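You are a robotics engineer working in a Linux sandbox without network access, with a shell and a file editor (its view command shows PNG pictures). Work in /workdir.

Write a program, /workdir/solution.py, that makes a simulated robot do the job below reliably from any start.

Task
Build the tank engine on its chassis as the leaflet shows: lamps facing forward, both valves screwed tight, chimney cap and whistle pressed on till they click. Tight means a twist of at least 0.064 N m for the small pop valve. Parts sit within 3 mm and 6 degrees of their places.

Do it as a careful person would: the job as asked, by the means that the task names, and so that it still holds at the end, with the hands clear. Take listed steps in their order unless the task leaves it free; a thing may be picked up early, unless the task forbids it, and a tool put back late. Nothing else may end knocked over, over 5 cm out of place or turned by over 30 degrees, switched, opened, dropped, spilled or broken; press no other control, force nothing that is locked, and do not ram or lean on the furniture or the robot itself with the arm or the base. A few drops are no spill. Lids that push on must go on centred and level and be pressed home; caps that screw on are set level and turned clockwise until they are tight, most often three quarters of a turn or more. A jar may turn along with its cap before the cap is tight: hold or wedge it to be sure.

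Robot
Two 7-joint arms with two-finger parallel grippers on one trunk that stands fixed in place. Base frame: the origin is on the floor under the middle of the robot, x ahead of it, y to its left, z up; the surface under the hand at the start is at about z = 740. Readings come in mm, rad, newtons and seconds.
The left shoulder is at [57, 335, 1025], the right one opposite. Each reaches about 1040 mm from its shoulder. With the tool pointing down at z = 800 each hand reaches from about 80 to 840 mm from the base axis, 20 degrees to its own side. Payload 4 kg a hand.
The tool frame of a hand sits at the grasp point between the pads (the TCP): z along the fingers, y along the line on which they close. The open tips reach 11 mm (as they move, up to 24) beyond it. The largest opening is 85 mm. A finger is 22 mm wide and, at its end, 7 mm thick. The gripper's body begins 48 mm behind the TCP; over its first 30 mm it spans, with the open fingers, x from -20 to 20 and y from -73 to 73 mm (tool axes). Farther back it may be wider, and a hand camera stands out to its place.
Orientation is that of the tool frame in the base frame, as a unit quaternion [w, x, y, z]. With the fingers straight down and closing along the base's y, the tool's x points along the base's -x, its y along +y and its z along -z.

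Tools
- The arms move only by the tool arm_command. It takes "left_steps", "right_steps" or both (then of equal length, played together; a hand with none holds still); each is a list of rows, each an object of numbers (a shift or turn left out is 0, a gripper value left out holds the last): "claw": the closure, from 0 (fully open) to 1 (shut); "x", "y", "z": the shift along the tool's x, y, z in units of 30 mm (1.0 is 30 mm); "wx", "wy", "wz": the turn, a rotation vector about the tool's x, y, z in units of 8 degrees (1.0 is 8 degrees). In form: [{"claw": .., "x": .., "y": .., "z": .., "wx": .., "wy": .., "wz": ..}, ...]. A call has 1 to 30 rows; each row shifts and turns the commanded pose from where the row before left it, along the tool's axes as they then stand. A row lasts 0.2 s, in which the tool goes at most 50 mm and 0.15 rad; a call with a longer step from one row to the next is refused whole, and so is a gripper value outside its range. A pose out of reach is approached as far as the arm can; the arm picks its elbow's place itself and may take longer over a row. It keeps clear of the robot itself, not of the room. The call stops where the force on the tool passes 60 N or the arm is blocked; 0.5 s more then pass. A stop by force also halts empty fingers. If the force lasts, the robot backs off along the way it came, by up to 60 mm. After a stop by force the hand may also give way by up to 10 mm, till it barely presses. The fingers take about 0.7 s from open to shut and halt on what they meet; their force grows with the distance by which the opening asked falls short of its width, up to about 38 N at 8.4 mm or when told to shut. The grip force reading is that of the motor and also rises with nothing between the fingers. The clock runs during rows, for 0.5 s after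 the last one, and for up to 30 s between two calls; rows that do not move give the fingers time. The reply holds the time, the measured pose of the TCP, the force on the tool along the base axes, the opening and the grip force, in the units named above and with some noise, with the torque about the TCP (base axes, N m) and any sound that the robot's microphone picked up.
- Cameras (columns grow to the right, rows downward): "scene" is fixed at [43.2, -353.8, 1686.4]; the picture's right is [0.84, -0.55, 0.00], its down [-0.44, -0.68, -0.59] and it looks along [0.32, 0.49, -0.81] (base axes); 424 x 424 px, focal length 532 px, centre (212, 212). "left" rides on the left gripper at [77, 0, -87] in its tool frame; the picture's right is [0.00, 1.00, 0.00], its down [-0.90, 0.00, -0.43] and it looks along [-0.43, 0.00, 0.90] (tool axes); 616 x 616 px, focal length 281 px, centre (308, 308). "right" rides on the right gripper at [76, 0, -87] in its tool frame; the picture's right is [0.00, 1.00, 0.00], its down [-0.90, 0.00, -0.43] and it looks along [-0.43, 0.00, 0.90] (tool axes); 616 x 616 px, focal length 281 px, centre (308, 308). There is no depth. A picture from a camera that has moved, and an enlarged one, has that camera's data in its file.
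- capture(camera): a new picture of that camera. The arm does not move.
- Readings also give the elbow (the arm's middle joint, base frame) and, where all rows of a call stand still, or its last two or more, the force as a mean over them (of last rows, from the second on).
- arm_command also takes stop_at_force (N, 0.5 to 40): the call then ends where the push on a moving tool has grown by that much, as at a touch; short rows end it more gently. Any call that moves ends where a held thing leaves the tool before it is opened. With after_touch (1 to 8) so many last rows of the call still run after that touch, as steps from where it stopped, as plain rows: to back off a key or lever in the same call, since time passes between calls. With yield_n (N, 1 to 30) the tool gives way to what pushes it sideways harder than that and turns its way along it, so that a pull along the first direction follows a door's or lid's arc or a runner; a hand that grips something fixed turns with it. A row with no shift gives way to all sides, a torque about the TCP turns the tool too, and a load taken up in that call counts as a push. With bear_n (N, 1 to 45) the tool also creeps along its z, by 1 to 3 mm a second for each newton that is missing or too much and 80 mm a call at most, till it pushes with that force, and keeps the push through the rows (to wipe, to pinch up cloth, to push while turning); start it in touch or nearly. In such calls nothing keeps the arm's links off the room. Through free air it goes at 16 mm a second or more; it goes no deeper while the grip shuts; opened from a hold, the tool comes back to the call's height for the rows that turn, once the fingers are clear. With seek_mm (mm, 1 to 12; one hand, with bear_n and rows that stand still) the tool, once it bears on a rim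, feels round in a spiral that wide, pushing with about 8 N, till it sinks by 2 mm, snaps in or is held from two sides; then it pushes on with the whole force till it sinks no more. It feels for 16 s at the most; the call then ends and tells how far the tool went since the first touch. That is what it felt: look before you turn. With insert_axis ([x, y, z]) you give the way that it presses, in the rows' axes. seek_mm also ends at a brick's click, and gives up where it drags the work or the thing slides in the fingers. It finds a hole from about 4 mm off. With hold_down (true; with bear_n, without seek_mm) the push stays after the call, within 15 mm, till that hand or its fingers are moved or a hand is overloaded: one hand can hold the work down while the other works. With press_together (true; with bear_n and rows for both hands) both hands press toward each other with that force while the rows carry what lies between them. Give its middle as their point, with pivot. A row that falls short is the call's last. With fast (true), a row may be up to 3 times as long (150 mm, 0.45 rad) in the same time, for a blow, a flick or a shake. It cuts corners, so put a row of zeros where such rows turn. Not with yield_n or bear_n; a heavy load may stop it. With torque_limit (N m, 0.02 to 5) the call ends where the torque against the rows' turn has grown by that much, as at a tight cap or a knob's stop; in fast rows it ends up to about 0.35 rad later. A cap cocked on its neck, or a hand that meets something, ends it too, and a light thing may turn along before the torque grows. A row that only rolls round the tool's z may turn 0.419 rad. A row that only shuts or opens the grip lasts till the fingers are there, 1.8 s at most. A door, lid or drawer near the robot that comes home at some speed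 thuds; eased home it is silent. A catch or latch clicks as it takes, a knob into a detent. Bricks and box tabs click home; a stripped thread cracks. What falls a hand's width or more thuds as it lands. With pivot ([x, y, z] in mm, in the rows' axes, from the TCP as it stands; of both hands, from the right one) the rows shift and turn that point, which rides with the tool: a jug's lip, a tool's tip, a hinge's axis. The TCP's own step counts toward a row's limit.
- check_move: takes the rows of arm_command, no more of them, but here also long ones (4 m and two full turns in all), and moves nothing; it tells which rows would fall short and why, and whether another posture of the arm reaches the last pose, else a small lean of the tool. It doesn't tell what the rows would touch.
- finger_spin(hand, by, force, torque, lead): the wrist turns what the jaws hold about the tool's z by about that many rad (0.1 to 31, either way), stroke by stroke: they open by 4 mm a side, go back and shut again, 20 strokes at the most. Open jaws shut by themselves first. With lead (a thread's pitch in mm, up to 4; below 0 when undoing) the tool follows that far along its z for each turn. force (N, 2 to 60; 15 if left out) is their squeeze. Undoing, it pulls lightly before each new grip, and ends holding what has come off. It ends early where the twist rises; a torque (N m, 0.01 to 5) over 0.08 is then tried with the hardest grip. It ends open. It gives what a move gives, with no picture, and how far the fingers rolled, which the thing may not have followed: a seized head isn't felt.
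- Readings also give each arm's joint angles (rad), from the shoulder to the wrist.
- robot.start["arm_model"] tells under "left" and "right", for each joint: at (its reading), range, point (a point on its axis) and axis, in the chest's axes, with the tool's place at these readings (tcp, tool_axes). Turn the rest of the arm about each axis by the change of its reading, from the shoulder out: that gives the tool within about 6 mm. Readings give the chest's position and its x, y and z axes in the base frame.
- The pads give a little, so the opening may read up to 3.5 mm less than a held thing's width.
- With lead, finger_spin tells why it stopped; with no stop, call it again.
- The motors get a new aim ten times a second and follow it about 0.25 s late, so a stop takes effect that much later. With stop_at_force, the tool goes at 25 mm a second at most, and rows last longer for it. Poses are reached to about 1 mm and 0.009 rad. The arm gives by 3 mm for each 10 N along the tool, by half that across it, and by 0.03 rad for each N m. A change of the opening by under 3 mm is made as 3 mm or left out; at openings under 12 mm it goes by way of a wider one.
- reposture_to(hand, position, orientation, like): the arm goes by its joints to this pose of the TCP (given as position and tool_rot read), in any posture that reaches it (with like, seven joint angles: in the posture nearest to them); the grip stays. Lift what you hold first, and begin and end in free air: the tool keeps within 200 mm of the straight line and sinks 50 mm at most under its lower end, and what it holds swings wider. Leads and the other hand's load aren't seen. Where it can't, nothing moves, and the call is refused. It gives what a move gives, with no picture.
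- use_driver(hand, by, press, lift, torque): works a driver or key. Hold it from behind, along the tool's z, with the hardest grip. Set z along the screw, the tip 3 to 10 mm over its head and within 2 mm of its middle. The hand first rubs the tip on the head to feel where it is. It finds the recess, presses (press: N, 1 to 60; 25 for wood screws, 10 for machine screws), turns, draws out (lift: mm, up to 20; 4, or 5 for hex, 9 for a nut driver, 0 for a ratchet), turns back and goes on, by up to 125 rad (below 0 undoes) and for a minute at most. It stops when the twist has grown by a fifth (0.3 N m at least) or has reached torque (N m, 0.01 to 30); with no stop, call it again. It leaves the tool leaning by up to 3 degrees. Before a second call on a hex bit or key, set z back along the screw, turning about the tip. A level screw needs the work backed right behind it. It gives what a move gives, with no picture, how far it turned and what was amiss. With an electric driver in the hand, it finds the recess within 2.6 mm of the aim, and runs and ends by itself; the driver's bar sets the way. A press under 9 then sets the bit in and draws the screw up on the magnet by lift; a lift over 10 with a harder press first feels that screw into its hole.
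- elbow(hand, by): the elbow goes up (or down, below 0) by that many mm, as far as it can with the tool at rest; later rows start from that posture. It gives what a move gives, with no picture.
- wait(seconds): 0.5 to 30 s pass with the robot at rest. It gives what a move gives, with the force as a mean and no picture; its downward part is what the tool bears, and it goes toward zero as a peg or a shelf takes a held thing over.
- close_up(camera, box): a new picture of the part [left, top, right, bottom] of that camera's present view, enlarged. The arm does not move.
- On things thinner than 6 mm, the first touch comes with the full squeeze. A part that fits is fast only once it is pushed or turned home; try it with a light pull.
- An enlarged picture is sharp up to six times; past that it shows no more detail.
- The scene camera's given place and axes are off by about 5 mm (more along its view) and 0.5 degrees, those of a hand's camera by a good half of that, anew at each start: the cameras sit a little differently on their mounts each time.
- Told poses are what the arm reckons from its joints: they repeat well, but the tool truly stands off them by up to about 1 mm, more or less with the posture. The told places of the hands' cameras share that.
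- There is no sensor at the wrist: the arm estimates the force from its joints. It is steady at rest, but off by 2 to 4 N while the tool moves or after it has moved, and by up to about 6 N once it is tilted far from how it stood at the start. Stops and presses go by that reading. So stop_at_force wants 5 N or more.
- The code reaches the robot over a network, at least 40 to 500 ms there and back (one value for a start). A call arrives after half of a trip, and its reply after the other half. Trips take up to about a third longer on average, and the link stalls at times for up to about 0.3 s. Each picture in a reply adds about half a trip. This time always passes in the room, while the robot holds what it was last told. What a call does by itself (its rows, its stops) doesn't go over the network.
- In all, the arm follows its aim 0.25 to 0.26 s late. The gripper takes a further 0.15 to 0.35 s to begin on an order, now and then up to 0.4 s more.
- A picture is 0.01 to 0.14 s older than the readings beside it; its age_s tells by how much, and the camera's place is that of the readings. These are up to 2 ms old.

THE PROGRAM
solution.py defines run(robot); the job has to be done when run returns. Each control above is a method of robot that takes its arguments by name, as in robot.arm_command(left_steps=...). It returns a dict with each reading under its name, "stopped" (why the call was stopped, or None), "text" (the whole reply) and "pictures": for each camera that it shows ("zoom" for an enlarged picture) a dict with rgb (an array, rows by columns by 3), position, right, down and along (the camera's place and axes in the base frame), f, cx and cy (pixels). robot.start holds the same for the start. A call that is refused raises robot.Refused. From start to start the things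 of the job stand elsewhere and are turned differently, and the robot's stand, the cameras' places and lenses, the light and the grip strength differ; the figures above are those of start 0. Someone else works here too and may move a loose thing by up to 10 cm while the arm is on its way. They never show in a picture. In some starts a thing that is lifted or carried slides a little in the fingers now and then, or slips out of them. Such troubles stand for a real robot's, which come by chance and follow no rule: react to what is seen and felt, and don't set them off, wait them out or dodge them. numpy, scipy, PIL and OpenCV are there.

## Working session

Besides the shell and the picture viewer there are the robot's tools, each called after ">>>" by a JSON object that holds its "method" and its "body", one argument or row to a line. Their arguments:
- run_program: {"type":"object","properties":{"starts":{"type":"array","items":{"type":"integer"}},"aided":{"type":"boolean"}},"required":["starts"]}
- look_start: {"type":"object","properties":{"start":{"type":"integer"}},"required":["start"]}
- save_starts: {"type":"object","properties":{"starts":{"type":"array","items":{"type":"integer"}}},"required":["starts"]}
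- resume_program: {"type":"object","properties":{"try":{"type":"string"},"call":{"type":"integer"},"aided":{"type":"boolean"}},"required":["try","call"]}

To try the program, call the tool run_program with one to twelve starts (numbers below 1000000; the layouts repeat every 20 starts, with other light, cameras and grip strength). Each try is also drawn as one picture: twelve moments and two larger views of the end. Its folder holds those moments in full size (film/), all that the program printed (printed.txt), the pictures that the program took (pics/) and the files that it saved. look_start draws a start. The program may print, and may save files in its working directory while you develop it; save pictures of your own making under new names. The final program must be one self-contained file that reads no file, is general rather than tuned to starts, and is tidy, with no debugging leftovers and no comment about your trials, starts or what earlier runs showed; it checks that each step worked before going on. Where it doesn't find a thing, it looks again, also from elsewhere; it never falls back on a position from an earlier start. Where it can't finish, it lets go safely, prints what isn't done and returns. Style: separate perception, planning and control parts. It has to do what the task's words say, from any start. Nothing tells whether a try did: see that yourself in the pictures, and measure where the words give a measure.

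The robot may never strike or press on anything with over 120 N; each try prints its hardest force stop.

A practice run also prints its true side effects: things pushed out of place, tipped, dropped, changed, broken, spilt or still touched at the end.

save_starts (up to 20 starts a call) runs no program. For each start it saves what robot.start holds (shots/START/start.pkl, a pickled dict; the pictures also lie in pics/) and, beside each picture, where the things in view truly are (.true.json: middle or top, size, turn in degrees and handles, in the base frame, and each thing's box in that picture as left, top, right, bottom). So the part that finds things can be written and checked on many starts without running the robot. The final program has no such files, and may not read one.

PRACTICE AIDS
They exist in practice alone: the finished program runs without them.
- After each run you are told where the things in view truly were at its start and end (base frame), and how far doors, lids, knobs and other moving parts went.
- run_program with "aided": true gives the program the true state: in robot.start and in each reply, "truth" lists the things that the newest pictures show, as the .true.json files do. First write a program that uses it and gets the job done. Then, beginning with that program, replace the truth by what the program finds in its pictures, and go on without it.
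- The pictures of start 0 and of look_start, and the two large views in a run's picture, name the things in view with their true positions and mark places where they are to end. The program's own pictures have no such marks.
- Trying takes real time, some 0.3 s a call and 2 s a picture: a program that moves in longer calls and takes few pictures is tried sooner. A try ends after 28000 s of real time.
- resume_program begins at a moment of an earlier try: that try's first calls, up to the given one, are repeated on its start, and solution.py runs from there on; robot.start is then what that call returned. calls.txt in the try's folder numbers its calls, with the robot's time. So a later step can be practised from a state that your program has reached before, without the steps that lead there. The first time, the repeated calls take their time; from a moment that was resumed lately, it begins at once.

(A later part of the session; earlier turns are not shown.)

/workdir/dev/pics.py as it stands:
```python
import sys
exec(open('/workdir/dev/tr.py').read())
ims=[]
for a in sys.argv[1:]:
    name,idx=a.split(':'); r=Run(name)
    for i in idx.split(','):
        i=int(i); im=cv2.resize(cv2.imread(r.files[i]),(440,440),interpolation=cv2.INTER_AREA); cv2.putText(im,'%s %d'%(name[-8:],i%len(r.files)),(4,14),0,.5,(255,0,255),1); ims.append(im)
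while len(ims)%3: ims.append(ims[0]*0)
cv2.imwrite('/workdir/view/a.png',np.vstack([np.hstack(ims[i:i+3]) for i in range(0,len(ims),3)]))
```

```bash
cd /workdir; cat dev/rs.py dev/exp_until.py dev/drop.py; cat dev/trace.py; echo "STOP='boiler'" > /tmp/stop.py; python dev/rs.py 029_start103 3 /tmp/stop.py dev/exp_until.py
```

```text
# rs.py RUN k exp.py : build with the state k of a run embedded
import sys,glob,pickle,subprocess
d=sorted(glob.glob('/workdir/runs/%s*'%sys.argv[1]))[0]; st=pickle.load(open(d+'/trace.pkl','rb'))['states'][int(sys.argv[2])]
open('/tmp/state.py','w').write('STATE=%r\n'%pickle.dumps(st))
subprocess.run(['python','dev/build.py','dev/trace.py','/tmp/state.py']+sys.argv[3:]); print(d,st['name'],'call',st['calls'])
def go(b):
    stop=STOP
    for _ in range(14):
        if b.undone()[0].name==stop: break
        try: b.step()
        except Setback as e:
            print(f'{e}'); b.scout.unsure+=[] if e.spot is None else [e.spot]
    print('The engine: at',b.undone()[0].name)
def run(robot):
    st=pickle.loads(STATE); b=load_state(robot,st); PICS[0]=0; guarded(go,b)
# stress test: let go of parts in mid-carry (practice only, run aided)
RND=[None]; DROPPED=Counter(); P_DROP=0.5
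_send=Arm.send
def send(self,poses,gap=None,**options):
    if RND[0] is None: RND[0]=np.random.default_rng(int(abs(self.camera.told[:3,3].sum())*1e4)%100000+int(self.camera.f*1000))
    if self.load and not options and gap is None and len(poses)>=9 and not DROPPED[self.load.thing]:
        DROPPED[self.load.thing]+=1
        if RND[0].random()<P_DROP:
            k=int(RND[0].integers(4,len(poses)-1)); load=self.load
            _send(self,poses[:k]); self.load=None
            _send(self,poses[k:k+3],load.width+8)
            thing=load.thing; thing.pose,thing.lost,thing.fallen=self.tool@load.pose,True,True
            log('** DROP',thing.kind.name,v1(thing.middle,0))
            raise Setback(f'the {thing.kind.name} slipped out of the fingers',thing.middle)
    return _send(self,poses,gap,**options)
Arm.send=send
def print(*a,**k):
    log('**',*a); t=' '.join(map(str,a))
    if t.startswith(('Not done','The engine','Traceback')): _print('#%d'%CALLS[0],t[:60] if t[0]=='N' else t[-600:])
LIMIT[0]=3400
import pickle, time, traceback, sys, io
np.set_printoptions(precision=1,suppress=True,linewidth=200)
KINDS={k.name:k for k in LOOSE_KINDS+(CHASSIS,BOARD,CARD)}
MESHNAME={id(k.mesh):n for n,k in KINDS.items()}
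LOG=[]; CALLS=[0]; PICS=[0]; TXT=open('trace.txt','w'); VIEWS={}; FINDS=[]
_print=print
def log(*a): _print(*a,file=TXT,flush=True)
def print(*a,**k):
    log('**',*a); t=' '.join(map(str,a))
    if t.startswith(('Not done','The engine','Traceback')): _print('#%d'%CALLS[0],t[:60] if t[0]=='N' else t[-600:])
    elif not t.startswith((' ','find')) and SAID[t]<1 and len(SAID)<9: _print('#%d'%CALLS[0],t[:110])
    if not t.startswith((' ','find')): SAID[t]+=1
SAID=Counter(); LIMIT=[2700]
class Enough(BaseException): pass
def v1(v,n=1): return '['+' '.join('%.*f'%(n,x) for x in v)+']'
_call=Link.call
def call(self,control,**a):
    try: r=_call(self,control,**a); CALLS[0]+=1
    except Setback as e: log('   refused',str(e)[:300],{k:v for k,v in a.items() if not k.endswith('steps')}); raise
    if control in('arm_command','finger_spin','reposture_to','wait'):
        side='right' if 'right_steps' in a or a.get('hand')=='right' else 'left'
        rows=a.get(side+'_steps',[])
        log('   #%d %s %s n%d'%(CALLS[0],control[:4],side[0],len(rows)),' '.join('%s=%s'%(k[:4],v1(v) if k=='like' else v) for k,v in a.items() if not k.endswith('_steps') and k not in('insert_axis','hand','position','orientation')),'t%.0f'%r['time_s'],v1(r[side+'_position']),'F',v1(r[side+'_wrist_force'],0),'q'+v1(r[side+'_joint angles'])*(len(rows)>5 and len(a)==1 or not rows),'g',r[side+'_finger_gap'],r[side+'_grasp_force'],(r['stopped'] or '').replace('the force on the tool changed by as much as was asked','TOUCH').replace('stopped in ','').replace(' (%s hand)'%side,'').split('; the c')[0][:160],{k:str(v)[:200] for k,v in r.items() if not k.startswith(('left_','right_','chest','left joints','right joints','stopped')) and k not in('text','time_s','stopped','pictures','truth')} or '')
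    if control=='check_move' and any('fall short' in k for k in r): log('   #%d check'%CALLS[0],[str(v)[:260] for k,v in r.items() if 'fall short' in k])
    return r
Link.call=call
_look=Arm.look
def look(self,*a,**k):
    v=_look(self,*a,**k); v.call=PICS[0]; PICS[0]+=1; v.tool=self.tool; v.gap=self.gap; v.side=self.side
    VIEWS[v.call]=dict(tool=v.tool,gap=v.gap,mount=v.mount,side=v.side,offset=self.offset,by=traceback.extract_stack()[-2].name); return v
Arm.look=look
_fit=fit
def fit(mesh,start,views,known,others=(),reaches=(4,2,1),mount=None):
    r=_fit(mesh,start,views,known,others,reaches,mount); by=traceback.extract_stack()[-2].name
    if by!='sighted':
        name=MESHNAME.get(id(mesh),'?'); d=difference(r.pose,start)
        LOG.append(dict(name=name,start=start,known=known,others=[(MESHNAME.get(id(m),'?'),T) for m,T in others],reaches=reaches,pose=r.pose,support=r.support,shown=r.shown,views=[v.call for v in views],by=by))
        if by not in('doubt','seen_place') or r.support<.35 or traceback.extract_stack()[-3].name=='line_up': log('  fit[%d] %s %s'%(len(LOG)-1,by,name),[v.call for v in views],'at',v1(r.pose[:3,3]),'d',v1(d[:3]),v1(np.degrees(d[3:])),'sup %.2f n%d'%(r.support,r.shown),'' if mount is None else ('mount',v1(difference(views[0].mount,np.eye(4))*[1,1,1,57.3,57.3,57.3],2)))
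    return r
_reading=best_reading
def best_reading(s,evidence,*a,**k):
    r=_reading(s,evidence,*a,**k); T=r.thing.pose
    log('  read',r.thing.kind.name,v1(T[:3,3]),'yaw %.0f tilt %.0f'%(yaw_of(T),angle_between(T[:3,2],Z)),'s%.2f g%.2f m%.2f'%r[1:],'' if r is s else 'FLIP from m%.2f'%s.merit); return r
_closest=closest_reading
def closest_reading(s,*a):
    r=_closest(s,*a); T=r.thing.pose
    log('  READ',r.thing.kind.name,v1(r.thing.middle),'yaw %.0f up %s'%(yaw_of(T),v1(T[2,:3],2)),'s%.2f g%.2f M%.2f'%r[1:],'' if r.thing is s.thing else 'FLIP from '+v1(s.thing.pose[2,:3],1)); return r
_sighted=sighted
def sighted(kind,T,evidence,scene,rough=True):
    r=_sighted(kind,T,evidence,scene,rough)
    if not rough: log('  fine',kind.name,'s%.2f g%.2f m%.2f'%r[1:])
    return r
_presence=presence
def presence(kind,found,evidence):
    r=_presence(kind,found,evidence); by=traceback.extract_stack()[-2].name
    if by!='doubt' or r<.75: log('  pres',by,kind.name,'%.2f'%r)
    return r
_find=find_things
def find_things(scene,views,wanted,zone,tumbled=False,bar=.78):
    k=dict(bar=bar)
    t0=time.process_time(); before=dump_scene(scene); old=list(scene.known()); r=_find(scene,views,wanted,zone,tumbled,**k)
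    FINDS.append(dict(scene=before,views=[v.call for v in views],wanted=[w.name for w in wanted],zone=zone,tumbled=tumbled,k=k,after=dump_scene(scene),mounts=[v.mount for v in views]))
    left=[w.name for w in wanted]; [left.remove(t.kind.name) for t in scene.known() if t not in old]
    (print if left else log)('find[%d]'%(len(FINDS)-1),'views',[v.call for v in views[:1]+views[-1:]],'of %d'%len(wanted),'NOT',left,'leads',[(l.thing.kind.name,v1(l.thing.middle,0),round(l.merit,2)) for l in r[:3]],'%.0fs'%(time.process_time()-t0)); return r
_next=next_move
def next_move(s,seat):
    t0=time.process_time(); mv=_next(s,seat)
    if isinstance(mv,Drag): log('  plan DRAG',mv.thing.kind.name,v1(mv.tools[0][:3,3]),len(mv.tools),'way',v1(mv.way),'%.1fs'%(time.process_time()-t0))
    elif mv:
        d=lambda T:'yaw %.0f lean %.0f'%(yaw_of(swing(T[:3,2],-Z)@T@DOWN),angle_between(T[:3,2],-Z)); g=inverse(mv.thing.pose)@mv.take.tool
        log('  plan %s %s cost %.0f w %.1f take[%.0f p%.1f %s] leave[%.0f p%.1f %s] tip %s to %s %.1fs'%(mv.thing.kind.name,mv.side,mv.cost,mv.width,mv.take.cost,mv.take.play,d(mv.take.tool),mv.leave.cost,mv.leave.play,d(mv.leave.tool),v1(apply(g,[0,0,finger_tip(mv.width)])),v1(mv.target.centre,0),time.process_time()-t0))
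    return mv
STATES=[]
def dump_scene(s): return dict(things=[(t.kind.name,t.pose,t.seat and t.seat.name,t.fast,t.lost,t.stopovers,t.presses,t.fallen) for t in s.things],board=s.board and s.board.pose,refused=list(s.refused))
def load_scene(d,s=None):
    s=s or Scene(); seats={x.name:x for x in LEAFLET}
    s.things=[Thing(KINDS[n],T,seats.get(x),*(r[:3]+[0]+r[3:] if len(r)==4 else r)) for n,T,x,*r in d['things']]; s.board=None if d['board'] is None else Thing(BOARD,d['board'])
    s.chassis=next((t for t in s.things if t.kind is CHASSIS),None); s.refused=list(d['refused']); return s
def dump_state(b,name):
    return dict(name=name,scene=dump_scene(b.scene),unsure=list(b.scout.unsure),arms={s:(a.aim,a.mount,a.lens,a.roll_sign,a.camera.f,list(a.camera.tints),a.load and (b.scene.things.index(a.load.thing),a.load.pose,a.load.expected,a.load.width,a.load.source),a.offset,None) for s,a in b.rig.arms.items()},
      calls=CALLS[0],pics=PICS[0],readings={k:v for k,v in b.rig.link.readings.items() if k not in('pictures','truth')})
def load_state(robot,st):
    class R: start=dict(robot.start if 'arm_model' in robot.start else {},**st['readings']) | dict(pictures={s:dict(rgb=np.zeros((616,616,3),'u1'),f=st['arms'][s][4],cx=308,cy=308,right=X,down=Y,along=Z,position=X) for s in SHOULDERS})
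    b=Builder(R); b.rig.link.robot=robot; load_scene(st['scene'],b.scene); b.scout.unsure=list(st['unsure']); b.surveyed=True
    for s,a in b.rig.arms.items():
        a.aim,a.mount,a.lens,a.roll_sign,_,a.camera.tints,l,a.offset,_=st['arms'][s]; a.load=l and Load(b.scene.things[l[0]],*l[1:])
    CALLS[0]=st['calls']; return b
def mark(b,name):
    STATES.append(dump_state(b,name)); log('== [%d] %s  call %d'%(len(STATES)-1,name,CALLS[0])); save()
def save(): pickle.dump(dict(log=LOG,states=STATES,views=VIEWS,finds=FINDS),open('trace.pkl','wb'))
_advance=Builder.advance
def advance(self,seat):
    mark(self,seat.name)
    if self.rig.link.readings['time_s']>LIMIT[0] or sum(s['name']==seat.name for s in STATES)>8: print('Not done: dev limit at',seat.name); raise Enough
    return _advance(self,seat)
Builder.advance=advance
_recheck=Scout.recheck
_run=run
def guarded(f,*a):
    try: f(*a)
    except Enough: pass
    except Exception: print(traceback.format_exc()[-1500:])
    save(); log('cpu %.0f'%time.process_time())
def run(robot): guarded(_run,robot)
/workdir/runs/029_start103 right side tank call 154
```

>>> {"method": "resume_program", "body": {
  "try": "029_start103",
  "call": 154,
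  "aided": true
}}

```text
start 103: the program ran to its end; ended at 720 s after 210 calls; force stops 0; side effects: none; picture: runs/032_start103/film.png
truly, at the start (base frame, mm): engine chassis middle [465.0, 250.0, 789.0], turned -90.0 degrees; side tank middle [418.0, 550.0, 772.0], turned -90.0 degrees; filler lid middle [549.0, 497.0, 755.0], turned -134.0 degrees; small sandbox middle [376.0, 169.0, 759.0], turned -63.0 degrees; engine headlamp middle [558.0, 45.0, 758.0], turned -23.0 degrees; side tank middle [478.0, 550.0, 772.0], turned -90.0 degrees; filler lid middle [360.0, 484.0, 755.0], turned -147.0 degrees; small sandbox middle [414.0, 26.0, 759.0], turned 124.0 degrees; engine headlamp middle [628.0, -4.0, 758.0], turned 27.0 degrees; smokebox middle [570.0, -4.0, 792.0], turned -90.0 degrees; engine boiler middle [612.0, 256.0, 795.0], turned -69.0 degrees; chimney middle [412.0, -25.0, 767.0], turned 170.0 degrees; brass dome cover middle [508.0, -51.0, 763.0], turned -26.0 degrees; coal bunker middle [620.0, 575.0, 774.0], turned 0.0 degrees; coal load middle [545.0, 580.0, 758.0], turned 167.0 degrees; engine cab middle [621.0, 428.0, 793.0], turned 0.0 degrees
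truly, at the end (base frame, mm): engine chassis middle [465.0, 250.0, 789.0], turned -90.0 degrees; side tank middle [385.0, 434.0, 768.0], turned -120.0 degrees; filler lid middle [549.0, 497.0, 755.0], turned -134.0 degrees; side tank middle [507.0, 250.0, 845.0], turned -90.0 degrees; filler lid middle [436.0, 591.0, 755.0], turned -128.0 degrees; engine headlamp middle [628.0, -4.0, 758.0], turned 27.0 degrees; smokebox middle [570.0, -4.0, 792.0], turned -90.0 degrees; engine boiler middle [612.0, 256.0, 795.0], turned -69.0 degrees; coal bunker middle [620.0, 575.0, 774.0], turned 0.0 degrees; coal load middle [545.0, 580.0, 758.0], turned 167.0 degrees; engine cab middle [621.0, 428.0, 793.0], turned 0.0 degrees; cab roof middle [676.0, -88.0, 762.0], turned -86.0 degrees; copper chimney cap middle [319.0, 59.0, 746.0], turned 158.0 degrees; small pop valve middle [632.0, 89.0, 756.0], turned -173.0 degrees; red club t-shirt middle [561.0, 828.0, 770.0], its own corners (two of the hem, then the upper outer ends) [[527.0, 812.0, 747.0], [554.0, 810.0, 741.0], [619.0, 742.0, 741.0], [533.0, 928.0, 741.0]], the middle of its top edge [603.0, 854.0, 741.0], 21% lying open
#364 The engine: at right side tank
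```

```bash
cd /workdir; cut -c1-230 runs/032_start103/trace.txt | grep -v '^   #' | head -120
```

```text
== [0] right side tank  call 154
  fit[0] tilted_fit side tank [1, 0, 2] at [373.9 440.0 759.5] d [0.2 0.3 1.0] [0.6 -1.3 0.2] sup 0.64 n1042 
  fit[1] scrutiny side tank [1] at [373.8 439.6 759.0] d [-0.0 -0.4 -0.6] [-0.4 0.1 -0.2] sup 0.74 n349 
  fit[2] scrutiny side tank [2] at [374.5 440.8 759.0] d [0.7 0.8 -0.6] [-0.0 -0.6 -0.1] sup 0.52 n344 
  fit[3] scrutiny side tank [0] at [373.8 439.7 758.9] d [-0.1 -0.3 -0.6] [-0.3 0.1 0.0] sup 0.73 n349 
  fit[4] tilted_fit side tank [2, 0, 1] at [403.4 422.2 779.8] d [-0.3 0.3 0.6] [-0.0 -0.4 0.1] sup 0.61 n1145 
  fit[5] tilted_fit side tank [2, 0, 1] at [403.4 422.2 779.7] d [-0.3 0.3 0.5] [-0.0 -0.3 0.1] sup 0.62 n1146 
  fit[6] tilted_fit side tank [1, 2, 0] at [373.9 440.0 759.5] d [0.0 0.0 -0.0] [0.0 -0.0 0.1] sup 0.64 n1045 
  fit[7] scrutiny side tank [2] at [403.5 423.0 779.4] d [0.1 0.8 -0.3] [-0.6 -0.4 0.1] sup 0.60 n393 
  fit[8] scrutiny side tank [0] at [403.4 421.9 778.8] d [0.0 -0.3 -1.0] [-0.0 0.4 0.0] sup 0.65 n372 
  fit[9] scrutiny side tank [1] at [403.5 421.8 779.3] d [0.1 -0.4 -0.5] [0.3 0.5 -0.0] sup 0.69 n381 
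  fit[10] scrutiny side tank [1] at [373.8 439.6 758.9] d [-0.0 -0.4 -0.6] [-0.4 0.1 -0.2] sup 0.74 n350 
  fit[11] scrutiny side tank [2] at [374.5 440.8 758.9] d [0.6 0.8 -0.6] [-0.1 -0.7 -0.1] sup 0.50 n343 
  fit[12] scrutiny side tank [0] at [373.7 439.6 758.9] d [-0.1 -0.3 -0.6] [-0.3 0.1 0.0] sup 0.72 n349 
  fit[13] scrutiny side tank [2] at [403.5 423.0 779.4] d [0.2 0.7 -0.4] [-0.6 -0.4 0.0] sup 0.60 n392 
  fit[14] scrutiny side tank [0] at [403.4 421.9 778.8] d [0.0 -0.3 -1.0] [-0.0 0.5 0.0] sup 0.64 n372 
  fit[15] scrutiny side tank [1] at [403.4 421.8 779.3] d [0.1 -0.5 -0.5] [0.3 0.5 -0.1] sup 0.68 n381 
  fit[16] tilted_fit side tank [2, 1, 0] at [373.9 440.0 759.5] d [0.2 -0.2 -0.3] [0.1 0.3 -0.0] sup 0.63 n1044 
  fit[17] tilted_fit side tank [2, 1, 0] at [373.9 440.0 759.5] d [0.2 -0.2 -0.4] [0.0 0.3 -0.1] sup 0.63 n1042 
  fit[18] tilted_fit side tank [2, 0, 1] at [403.4 422.2 779.8] d [-0.0 0.0 0.0] [0.1 -0.0 0.0] sup 0.62 n1144 
  fit[19] scrutiny side tank [1] at [373.8 439.6 759.0] d [-0.0 -0.4 -0.5] [-0.4 0.2 -0.2] sup 0.74 n349 
  fit[20] scrutiny side tank [2] at [374.5 440.8 758.9] d [0.6 0.8 -0.6] [-0.1 -0.6 -0.1] sup 0.52 n344 
  fit[21] scrutiny side tank [0] at [373.8 439.6 758.9] d [-0.1 -0.3 -0.6] [-0.3 0.1 -0.0] sup 0.73 n349 
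  fit[22] scrutiny side tank [1] at [373.8 439.6 759.0] d [-0.0 -0.4 -0.6] [-0.4 0.2 -0.2] sup 0.73 n350 
  fit[23] scrutiny side tank [2] at [374.5 440.7 758.9] d [0.6 0.7 -0.6] [-0.1 -0.7 -0.1] sup 0.49 n343 
  fit[24] scrutiny side tank [0] at [373.8 439.7 759.0] d [-0.1 -0.3 -0.6] [-0.3 0.1 -0.0] sup 0.72 n349 
  fit[25] scrutiny side tank [2] at [403.5 423.0 779.4] d [0.2 0.7 -0.4] [-0.6 -0.4 0.0] sup 0.60 n392 
  fit[26] scrutiny side tank [0] at [403.4 421.9 778.8] d [0.0 -0.3 -1.0] [-0.0 0.5 0.0] sup 0.64 n372 
  fit[27] scrutiny side tank [1] at [403.4 421.8 779.3] d [0.1 -0.5 -0.5] [0.3 0.5 -0.1] sup 0.68 n382 
  READ side tank [385.9 432.8 768.1] yaw -122 up [-0.01 0.87 -0.50] s0.58 g0.78 M0.94 FLIP from [0.0 0.9 0.5]
  plan DRAG side tank [378.9 437.3 805.1] 14 way [0.0 40.0 0.0] 3.6s
  fit[31] tilted_fit side tank [4, 3, 5] at [404.0 458.2 790.5] d [0.6 -4.0 10.7] [-11.1 -16.8 -1.4] sup 0.16 n1122 
  fit[32] tilted_fit side tank [3, 4, 5] at [396.4 426.4 746.8] d [11.4 1.4 -2.3] [-12.4 -20.8 -1.4] sup 0.56 n946 
  fit[33] tilted_fit side tank [3, 4, 5] at [398.5 428.8 748.8] d [2.1 2.4 -5.7] [3.9 -4.5 2.3] sup 0.49 n965 
  fit[34] tilted_fit side tank [3, 4, 5] at [396.2 426.6 745.6] d [5.1 -9.6 -3.4] [-11.8 -19.6 -0.7] sup 0.51 n934 
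  fit[35] tilted_fit side tank [3, 4, 5] at [397.0 429.9 747.7] d [0.8 3.4 -6.6] [5.3 -3.1 2.7] sup 0.48 n1013 
  fit[36] tilted_fit side tank [3, 4, 5] at [381.1 433.2 747.3] d [-1.9 -8.6 -1.7] [-13.2 6.6 5.2] sup 0.18 n928 
  fit[37] tilted_fit side tank [3, 4, 5] at [385.4 429.1 763.2] d [4.4 -4.1 -1.3] [-6.5 -10.0 12.6] sup 0.26 n1065 
  fit[38] tilted_fit side tank [3, 4, 5] at [396.2 426.4 746.1] d [10.2 -3.0 -2.9] [-12.9 -19.6 2.3] sup 0.53 n973 
  fit[39] tilted_fit side tank [3, 4, 5] at [397.1 429.8 747.8] d [0.9 3.4 -6.8] [5.6 -2.8 2.9] sup 0.49 n1013 
  fit[40] tilted_fit side tank [4, 3, 5] at [397.3 425.7 747.9] d [-3.6 4.9 -15.6] [14.0 16.5 1.1] sup 0.54 n976 
  fit[41] tilted_fit side tank [4, 3, 5] at [398.5 428.7 748.7] d [1.2 3.0 -6.4] [5.2 -2.7 2.6] sup 0.48 n968 
  fit[42] tilted_fit side tank [3, 4, 5] at [396.4 426.3 746.8] d [12.8 -1.3 -2.2] [-13.9 -19.9 6.4] sup 0.56 n945 
  fit[43] tilted_fit side tank [3, 4, 5] at [398.5 428.8 748.8] d [2.1 2.4 -5.8] [3.9 -4.6 2.4] sup 0.49 n964 
  fit[44] tilted_fit side tank [3, 4, 5] at [404.2 421.7 774.5] d [-1.5 4.6 7.5] [-11.2 -18.7 7.3] sup 0.52 n1189 
  fit[45] tilted_fit side tank [3, 4, 5] at [373.9 440.0 759.6] d [1.9 -0.1 -2.5] [3.8 13.5 0.4] sup 0.61 n1096 
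  fit[46] tilted_fit side tank [3, 4, 5] at [373.9 440.0 759.6] d [5.7 -2.2 -7.7] [-15.3 -24.0 2.9] sup 0.62 n1094 
  fit[47] tilted_fit side tank [3, 4, 5] at [405.1 418.3 768.1] d [-3.6 5.4 2.6] [-8.6 -9.2 2.9] sup 0.32 n1132 
  fit[48] tilted_fit side tank [3, 4, 5] at [403.8 422.0 778.9] d [-1.3 3.7 3.9] [-4.6 -12.9 4.2] sup 0.63 n1089 
  fit[49] scrutiny side tank [3] at [403.8 422.0 779.0] d [0.0 0.0 0.1] [0.2 0.4 0.0] sup 0.69 n364 
  fit[50] scrutiny side tank [4] at [403.7 422.1 778.8] d [-0.1 0.1 -0.0] [-0.0 0.2 -0.0] sup 0.68 n381 
  fit[51] scrutiny side tank [5] at [403.5 422.2 778.9] d [-0.3 0.2 0.0] [-0.7 -1.0 -0.1] sup 0.45 n452 
  fit[52] tilted_fit side tank [3, 4, 5] at [373.9 440.0 759.6] d [0.2 -0.1 -0.1] [0.0 0.1 0.0] sup 0.61 n1094 
  fit[53] tilted_fit side tank [3, 4, 5] at [373.9 440.0 759.6] d [0.2 -0.1 -0.1] [0.0 0.2 -0.0] sup 0.62 n1095 
  fit[54] tilted_fit side tank [3, 4, 5] at [403.8 422.0 778.8] d [0.0 -0.0 -0.1] [-0.1 0.1 -0.1] sup 0.61 n1202 
  fit[55] scrutiny side tank [3] at [373.9 439.9 759.8] d [0.0 -0.1 0.2] [0.1 0.1 0.0] sup 0.59 n367 
  fit[56] scrutiny side tank [4] at [373.8 440.0 759.6] d [-0.0 0.1 -0.0] [-0.0 0.1 -0.1] sup 0.62 n385 
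  fit[57] scrutiny side tank [5] at [373.9 440.0 759.0] d [0.0 0.1 -0.6] [-0.3 -0.5 0.1] sup 0.53 n347 
  fit[58] scrutiny side tank [3] at [403.9 422.0 778.9] d [0.0 -0.0 0.1] [0.3 0.2 0.1] sup 0.68 n364 
  fit[59] scrutiny side tank [4] at [403.7 422.1 778.8] d [-0.1 0.1 -0.0] [-0.0 0.3 -0.1] sup 0.65 n381 
  fit[60] scrutiny side tank [5] at [403.6 422.2 778.8] d [-0.3 0.2 0.0] [-0.7 -0.9 0.1] sup 0.44 n455 
  fit[61] scrutiny side tank [3] at [373.7 440.0 760.0] d [-0.2 0.0 0.4] [0.3 0.5 0.0] sup 0.58 n364 
  fit[62] scrutiny side tank [4] at [373.8 440.0 759.5] d [-0.0 0.1 -0.1] [-0.1 0.1 -0.1] sup 0.61 n385 
  fit[63] scrutiny side tank [5] at [373.8 439.9 759.0] d [-0.0 -0.0 -0.6] [-0.4 -0.4 0.1] sup 0.54 n344 
  READ side tank [386.1 432.6 767.6] yaw -121 up [-0.00 0.88 -0.48] s0.58 g0.81 M0.91 
find[0] views [3, 5] of 1 NOT [] leads [] 6s
== [1] right side tank  call 178
  fit[64] tilted_fit side tank [6, 7, 8] at [403.4 422.1 779.3] d [-0.4 0.1 0.5] [-0.1 -0.5 -0.0] sup 0.61 n1174 
  fit[65] scrutiny side tank [6] at [403.6 422.0 779.1] d [0.2 -0.1 -0.3] [0.5 0.3 0.1] sup 0.75 n384 
  fit[66] scrutiny side tank [8] at [402.8 422.0 778.8] d [-0.6 -0.1 -0.5] [-0.1 -0.1 0.0] sup 0.58 n401 
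  fit[67] scrutiny side tank [7] at [403.4 422.6 778.9] d [0.0 0.4 -0.4] [-0.5 -0.6 0.1] sup 0.58 n387 
  fit[68] tilted_fit side tank [6, 8, 7] at [373.6 440.0 759.5] d [0.2 -0.2 -0.3] [0.0 0.1 0.0] sup 0.60 n1047 
  fit[69] tilted_fit side tank [6, 8, 7] at [373.7 439.9 759.4] d [0.3 -0.2 -0.5] [-0.0 -0.1 -0.0] sup 0.59 n1046 
  fit[70] tilted_fit side tank [6, 8, 7] at [403.4 422.1 779.4] d [-0.0 0.0 0.0] [-0.1 -0.0 -0.0] sup 0.61 n1173 
  fit[71] scrutiny side tank [6] at [403.6 422.0 779.1] d [0.2 -0.1 -0.3] [0.5 0.3 0.1] sup 0.75 n382 
  fit[72] scrutiny side tank [8] at [402.8 422.0 778.8] d [-0.6 -0.2 -0.6] [0.1 -0.2 0.0] sup 0.57 n402 
  fit[73] scrutiny side tank [7] at [403.5 422.5 779.0] d [0.1 0.4 -0.4] [-0.5 -0.6 0.1] sup 0.58 n388 
  fit[74] scrutiny side tank [6] at [373.8 439.8 759.0] d [0.1 -0.1 -0.3] [-0.1 0.2 -0.1] sup 0.72 n355 
  fit[75] scrutiny side tank [8] at [373.1 439.6 759.0] d [-0.6 -0.4 -0.4] [-0.1 0.3 -0.0] sup 0.56 n349 
  fit[76] scrutiny side tank [7] at [374.1 440.3 758.8] d [0.4 0.4 -0.5] [-0.0 -0.6 -0.1] sup 0.56 n338 
  fit[77] scrutiny side tank [6] at [373.7 439.9 759.2] d [0.1 -0.1 -0.4] [-0.1 0.1 -0.1] sup 0.72 n355 
  fit[78] scrutiny side tank [8] at [373.1 439.6 759.1] d [-0.6 -0.4 -0.5] [-0.2 0.3 -0.0] sup 0.54 n350 
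  fit[79] scrutiny side tank [7] at [374.1 440.3 758.9] d [0.5 0.3 -0.7] [-0.2 -0.6 -0.0] sup 0.48 n340 
  READ side tank [385.8 432.7 767.9] yaw -121 up [-0.00 0.87 -0.49] s0.57 g0.80 M0.94 
  plan DRAG side tank [379.0 437.2 804.8] 14 way [0.0 40.0 0.0] 0.7s
  fit[83] tilted_fit side tank [10, 11, 9] at [403.5 458.6 791.2] d [0.1 -3.5 11.9] [-13.7 -14.0 -1.7] sup 0.17 n1099 
  fit[84] tilted_fit side tank [9, 11, 10] at [393.1 430.8 750.8] d [3.0 -0.0 1.8] [-7.2 -17.5 -3.5] sup 0.46 n1031 
  fit[85] tilted_fit side tank [9, 11, 10] at [393.7 431.6 753.3] d [0.5 0.8 -1.8] [-2.5 -0.1 -0.9] sup 0.38 n1074 
  fit[86] tilted_fit side tank [9, 11, 10] at [391.0 432.5 746.7] d [1.7 2.5 -2.3] [-5.5 -11.5 6.7] sup 0.43 n1098 
  fit[87] tilted_fit side tank [9, 11, 10] at [389.3 432.8 747.2] d [-1.7 0.3 -6.6] [-4.2 4.4 -1.8] sup 0.45 n1114 
  fit[88] tilted_fit side tank [9, 11, 10] at [329.1 389.0 750.7] d [2.5 -0.9 1.0] [-1.0 -5.5 4.8] sup 0.12 n1059 
  fit[89] tilted_fit side tank [9, 11, 10] at [400.1 425.5 747.8] d [-0.9 3.8 -11.1] [10.9 16.0 2.6] sup 0.49 n1090 
  fit[90] tilted_fit side tank [9, 11, 10] at [397.0 422.6 750.5] d [-3.1 -2.9 -6.0] [-4.3 3.1 -1.7] sup 0.48 n1126 
  fit[91] tilted_fit side tank [9, 11, 10] at [373.4 440.1 759.9] d [0.7 0.1 0.6] [7.2 11.0 -0.6] sup 0.60 n1119 
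  fit[92] tilted_fit side tank [9, 11, 10] at [403.2 421.8 760.2] d [1.4 -0.1 -4.6] [-9.7 -8.7 -1.3] sup 0.32 n1078 
  fit[93] tilted_fit side tank [9, 11, 10] at [404.7 420.0 776.1] d [-3.7 3.8 6.6] [-15.6 -12.9 -1.5] sup 0.31 n1097 
  fit[94] tilted_fit side tank [9, 11, 10] at [390.4 429.6 748.6] d [8.0 -0.2 -3.6] [-10.1 -18.5 -0.9] sup 0.42 n1063 
  fit[95] tilted_fit side tank [9, 11, 10] at [389.8 434.1 747.5] d [-0.6 4.5 -6.2] [6.6 1.5 1.7] sup 0.47 n1103 
  fit[96] tilted_fit side tank [9, 11, 10] at [389.1 431.2 744.9] d [3.2 -1.0 -4.2] [-5.6 -8.8 2.7] sup 0.56 n1068 
  fit[97] tilted_fit side tank [9, 11, 10] at [389.7 433.8 747.3] d [0.6 2.6 -4.1] [3.4 -2.1 1.5] sup 0.47 n1097 
  fit[98] tilted_fit side tank [9, 11, 10] at [373.4 440.1 759.9] d [2.7 -1.5 -9.0] [-21.0 -32.4 4.7] sup 0.61 n1113 
  fit[99] scrutiny side tank [9] at [373.6 439.9 759.5] d [0.3 -0.3 -0.4] [-0.1 0.2 -0.1] sup 0.61 n377 
  fit[100] scrutiny side tank [11] at [373.2 440.0 759.4] d [-0.1 -0.2 -0.4] [-0.3 -0.1 -0.1] sup 0.65 n369 
  fit[101] scrutiny side tank [10] at [373.5 440.2 759.5] d [0.2 0.0 -0.4] [-0.0 -0.3 0.1] sup 0.56 n369 
  fit[102] tilted_fit side tank [9, 11, 10] at [403.6 422.1 778.6] d [-0.1 0.1 -0.1] [0.2 0.2 0.0] sup 0.59 n1115 
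  fit[103] tilted_fit side tank [9, 11, 10] at [403.6 422.1 778.7] d [-0.1 0.1 -0.1] [0.2 0.2 0.1] sup 0.60 n1114 
  fit[104] tilted_fit side tank [9, 11, 10] at [373.4 440.1 759.9] d [-0.0 -0.0 0.0] [0.0 0.1 0.0] sup 0.61 n1116 
  fit[105] scrutiny side tank [9] at [403.8 422.0 778.3] d [0.2 -0.2 -0.4] [0.0 0.3 -0.1] sup 0.63 n374 
  fit[106] scrutiny side tank [11] at [403.3 422.1 778.6] d [-0.3 -0.1 -0.0] [-0.6 -0.6 -0.1] sup 0.62 n370 
  fit[107] scrutiny side tank [10] at [403.7 422.3 778.4] d [0.1 0.1 -0.3] [0.0 0.2 0.1] sup 0.50 n369 
  fit[108] scrutiny side tank [9] at [373.6 439.8 759.4] d [0.3 -0.3 -0.4] [-0.1 0.3 -0.1] sup 0.62 n377 
  fit[109] scrutiny side tank [11] at [373.3 440.0 759.4] d [-0.1 -0.2 -0.5] [-0.4 -0.2 -0.1] sup 0.65 n370 
  fit[110] scrutiny side tank [10] at [373.5 440.2 759.4] d [0.2 0.1 -0.4] [-0.1 -0.2 0.1] sup 0.56 n367 
  fit[111] scrutiny side tank [9] at [403.8 421.9 778.3] d [0.2 -0.2 -0.4] [-0.0 0.3 -0.1] sup 0.62 n372 
  fit[112] scrutiny side tank [11] at [403.4 422.1 778.6] d [-0.2 -0.0 -0.0] [-0.7 -0.5 -0.1] sup 0.62 n371 
  fit[113] scrutiny side tank [10] at [403.7 422.3 778.2] d [0.1 0.2 -0.4] [0.1 0.3 0.1] sup 0.50 n370 
  fit[114] tilted_fit side tank [9, 11, 10] at [373.4 440.1 759.9] d [0.1 -0.1 -0.1] [-0.2 -0.2 -0.0] sup 0.61 n1116 
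  fit[115] tilted_fit side tank [9, 11, 10] at [373.4 440.1 759.9] d [0.1 -0.1 -0.1] [-0.1 -0.2 -0.1] sup 0.60 n1118 
  fit[116] tilted_fit side tank [9, 11, 10] at [403.6 422.2 778.7] d [-0.0 0.0 0.1] [0.1 -0.0 -0.0] sup 0.59 n1117 
  fit[117] scrutiny side tank [9] at [373.6 439.9 759.5] d [0.3 -0.3 -0.4] [-0.1 0.2 -0.1] sup 0.62 n377 
```

```bash
cd /workdir && cut -c1-230 runs/032_start103/trace.txt | grep  '^   #\|plan\|^\*\*\|^==' | sed -n 1,60p; python dev/pics.py 032_start103:0,1,2,3,4,5
```

```text
== [0] right side tank  call 154
   #156 arm_ l n28  t268 [408.9 569.6 912.5] F [0 0 1] q[-1.2 0.7 -0.7 1.5 0.1 1.3 2.2] g 85.1 0.1  
   #159 arm_ l n7  t270 [315.2 546.8 913.2] F [0 -0 -0] q[-1.5 0.4 -0.6 2.0 -0.1 0.9 2.0] g 85.1 0.1  
   #162 arm_ l n20  t276 [373.9 288.9 913.2] F [0 1 -0] q[0.8 0.3 0.4 2.1 0.3 0.9 -2.1] g 85.1 0.0  
  plan DRAG side tank [378.9 437.3 805.1] 14 way [0.0 40.0 0.0] 3.6s
   #165 arm_ l n8  t285 [388.4 437.6 850.0] F [-1 0 1] q[-0.0 0.4 0.4 2.1 -0.2 0.6 -1.5] g 0.0 17.7  
   #166 arm_ l n5 stop=8.0 t287 [388.6 436.9 826.8] F [0 -0 1] q g 0.0 17.5  
   #167 arm_ l n14 stop=8.0 t290 [389.3 437.2 813.7] F [-1 0 2] q g 0.0 17.1 row 11: TOUCH 
   #168 arm_ l n10 bear=10.0 t292 [387.9 476.4 802.2] F [-4 -2 6] q g 0.0 17.4  
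   #169 arm_ l n9  t295 [389.1 477.6 860.6] F [-0 1 1] q[-0.1 0.4 0.4 2.1 -0.2 0.7 -1.4] g 0.0 17.6  
   #171 arm_ l n24  t301 [290.2 603.7 965.6] F [-0 0 -0] q[-1.3 0.3 -0.2 1.8 -0.3 1.2 2.2] g 85.1 0.0  
   #174 arm_ l n7  t303 [228.5 512.6 965.9] F [-1 1 1] q[-1.4 -0.1 -0.1 2.3 -0.5 1.0 1.8] g 85.1 0.1  
   #177 arm_ l n17  t308 [430.8 316.2 965.3] F [0 2 1] q[-2.1 -1.1 -1.3 1.7 -0.7 1.5 -1.1] g 85.1 0.0  
== [1] right side tank  call 178
   #179 repo l n0 like=[-1.8 -0.8 -1.0 1.6 -0.5 1.5 -1.1] t319 [411.0 325.8 1142.0] F [1 0 -1] q[-1.8 -0.7 -1.0 1.6 -0.5 1.5 -1.1] g 85.1 0.1  
   #180 repo l n0 like=[-1.5 -0.4 -0.7 1.6 -0.4 1.5 -1.1] t321 [366.0 422.6 1227.6] F [-1 0 2] q[-1.4 -0.4 -0.6 1.6 -0.3 1.5 -1.1] g 85.1 0.0  
   #181 repo l n0 like=[-1.1 -0.1 -0.3 1.5 -0.2 1.5 -1.1] t323 [350.5 552.7 1193.7] F [-0 1 -1] q[-1.1 -0.1 -0.3 1.5 -0.2 1.5 -1.1] g 85.1 0.1  
   #182 repo l n0 like=[-0.8 0.3 0.0 1.4 0.0 1.4 -1.1] t325 [352.9 655.2 1079.1] F [1 -1 -0] q[-0.9 0.3 -0.0 1.4 0.0 1.5 -1.1] g 85.1 0.1  
   #184 arm_ l n23  t330 [297.0 542.2 979.0] F [1 -1 1] q[-1.4 0.2 -0.4 2.0 -0.3 1.1 2.1] g 85.1 0.1  
   #185 arm_ l n14 stop=8.0 t334 [296.9 542.2 911.1] F [0 -2 2] q g 85.1 0.0  
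   #188 arm_ l n10  t337 [353.0 654.5 1080.5] F [-1 1 1] q[-1.2 0.3 -0.5 1.4 0.2 1.5 2.0] g 85.1 0.1  
   #190 arm_ r n21  t342 [382.2 290.9 910.7] F [-1 0 0] q[0.8 0.9 -0.4 1.1 0.2 0.9 0.4] g 85.1 0.0  
   #193 arm_ r n21  t348 [337.1 -556.5 1077.3] F [-3 1 1] q[-0.4 0.1 0.3 1.6 -0.0 1.4 0.5] g 85.1 0.2  
   #195 arm_ l n10  t351 [478.5 539.3 949.1] F [-2 -1 0] q[-0.9 0.8 -0.7 1.2 0.3 1.6 2.5] g 85.1 0.1  
   #196 arm_ l n8 stop=8.0 t353 [478.3 539.0 910.4] F [2 1 2] q g 85.1 0.0  
  plan DRAG side tank [379.0 437.2 804.8] 14 way [0.0 40.0 0.0] 0.7s
   #199 arm_ l n12  t360 [384.0 445.6 831.4] F [0 0 0] q[-1.2 0.6 -0.6 2.2 -0.2 0.5 1.9] g 0.0 18.0  
   #200 arm_ l n2 stop=8.0 t361 [384.4 445.5 824.6] F [-1 -0 1] q g 0.0 18.1  
   #201 arm_ l n14 stop=8.0 t364 [384.6 446.0 806.5] F [-0 -0 4] q g 0.0 18.1 row 13: TOUCH 
   #202 arm_ l n10 bear=10.0 t366 [383.6 486.3 794.8] F [-2 1 1] q g 0.0 18.1  
   #203 arm_ l n9  t369 [384.0 486.1 854.8] F [-1 -2 0] q[-1.2 0.6 -0.6 2.0 -0.2 0.7 1.9] g 0.0 18.5  
   #205 arm_ l n1  t370 [384.0 485.8 858.5] F [1 0 0] q g 0.0 17.8  
   #206 arm_ l n6  t372 [276.3 592.8 964.9] F [-1 0 0] q[-1.6 0.3 -0.5 1.9 -0.2 1.1 2.0] g 84.7 0.0  
   #209 arm_ l n17  t377 [336.5 317.5 964.6] F [-0 1 0] q[-1.6 -0.9 -1.2 2.2 -0.6 1.1 -0.6] g 84.7 0.1  
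   #211 repo l n0 like=[-1.4 -0.6 -0.9 2.0 -0.4 1.2 -0.6] t380 [363.5 341.2 1082.7] F [0 0 0] q[-1.4 -0.6 -0.9 2.0 -0.4 1.2 -0.6] g 84.7 0.0  
   #212 repo l n0 like=[-1.2 -0.3 -0.6 1.8 -0.3 1.3 -0.6] t381 [366.8 428.5 1147.6] F [-1 0 1] q[-1.2 -0.3 -0.6 1.8 -0.3 1.3 -0.6] g 84.7 0.1  
   #213 repo l n0 like=[-1.0 0.0 -0.3 1.6 -0.1 1.4 -0.6] t383 [364.2 545.4 1139.6] F [1 1 2] q[-1.0 0.0 -0.3 1.6 -0.1 1.4 -0.6] g 84.7 0.2  
   #214 repo l n0 like=[-0.8 0.3 0.0 1.4 0.0 1.4 -0.6] t385 [352.8 654.8 1079.7] F [-2 1 2] q[-0.8 0.3 0.0 1.4 -0.0 1.5 -0.6] g 84.7 0.1  
   #216 arm_ l n24  t390 [380.0 634.9 1044.0] F [-1 0 -1] q[-1.3 0.6 -0.6 1.2 0.0 1.7 2.2] g 84.7 0.0  
   #217 arm_ l n16 stop=8.0 t394 [380.1 634.3 965.5] F [-2 0 -1] q g 84.7 0.1  
== [2] right side tank  call 218
   #220 arm_ l n23  t406 [349.1 296.4 909.3] F [-0 1 1] q[0.8 0.2 0.4 2.2 0.4 0.8 -2.1] g 84.7 0.1  
   #223 arm_ l n7  t409 [445.1 304.7 910.3] F [0 3 0] q[0.6 0.5 0.5 1.7 0.1 1.1 -2.2] g 84.7 0.1  
   #226 arm_ l n22  t415 [285.1 531.8 911.9] F [0 -1 2] q[-1.7 0.4 -0.8 2.1 -0.1 0.8 1.8] g 84.7 0.1  
  plan DRAG side tank [383.0 427.9 807.1] 14 way [0.0 40.0 0.0] 0.9s
   #229 arm_ l n6  t420 [383.3 427.8 826.5] F [-1 0 1] q[-0.5 0.5 -0.3 2.2 0.3 0.6 0.5] g 0.0 18.6  
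   #230 arm_ l n14 stop=8.0 t423 [383.4 428.5 813.2] F [0 0 1] q g 0.0 12.8 row 11: TOUCH 
   #231 arm_ l n10 bear=10.0 t426 [383.8 469.1 802.1] F [-1 1 5] q g 0.0 12.9  
   #232 arm_ l n9  t428 [383.8 468.5 861.1] F [-3 0 1] q[-0.7 0.4 -0.4 2.1 0.2 0.7 0.7] g 0.0 18.7  
   #234 arm_ l n16  t433 [351.9 313.2 964.9] F [-1 1 1] q[0.6 0.1 0.2 2.1 0.4 1.0 -2.0] g 85.1 0.1  
   #237 arm_ l n12  t436 [536.1 412.8 964.6] F [-1 1 0] q[0.2 0.8 0.5 1.1 -0.1 1.6 -2.5] g 85.1 0.0  
   #240 arm_ l n28  t443 [265.0 582.7 966.0] F [0 0 1] q[-1.6 0.3 -0.4 2.0 -0.3 1.1 2.0] g 85.1 0.2  
== [3] right side tank  call 241
   #243 arm_ l n17  t457 [362.0 293.7 911.1] F [0 2 0] q[0.3 0.3 -0.2 2.1 0.5 0.9 -2.3] g 85.1 0.1  
   #246 arm_ l n22  t463 [359.4 570.7 911.1] F [1 -2 -1] q[-1.6 1.0 -1.5 1.7 0.7 1.4 1.5] g 85.1 0.1  
   #249 arm_ l n7  t466 [276.4 522.0 911.2] F [0 1 1] q[-2.1 0.8 -1.5 2.2 0.5 0.9 1.0] g 85.1 0.1  
  plan DRAG side tank [378.9 437.3 804.6] 14 way [0.0 40.0 0.0] 0.7s
   #251 repo l n0 like=[-1.8 0.7 -1.2 2.0 0.4 1.0 1.0] t471 [275.2 559.7 895.3] F [-1 1 0] q[-1.8 0.6 -1.1 2.0 0.4 1.0 1.0] g 85.1 0.1  
   #252 repo l n0 like=[-1.5 0.5 -0.8 1.8 0.3 1.2 1.0] t472 [286.6 602.9 917.7] F [-2 -1 0] q[-1.5 0.5 -0.7 1.8 0.3 1.2 1.0] g 85.1 0.1  
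   #253 repo l n0 like=[-1.2 0.4 -0.4 1.6 0.1 1.3 1.0] t474 [315.7 639.8 981.5] F [-1 0 -0] q[-1.1 0.4 -0.4 1.6 0.1 1.3 1.0] g 85.1 0.0  
```

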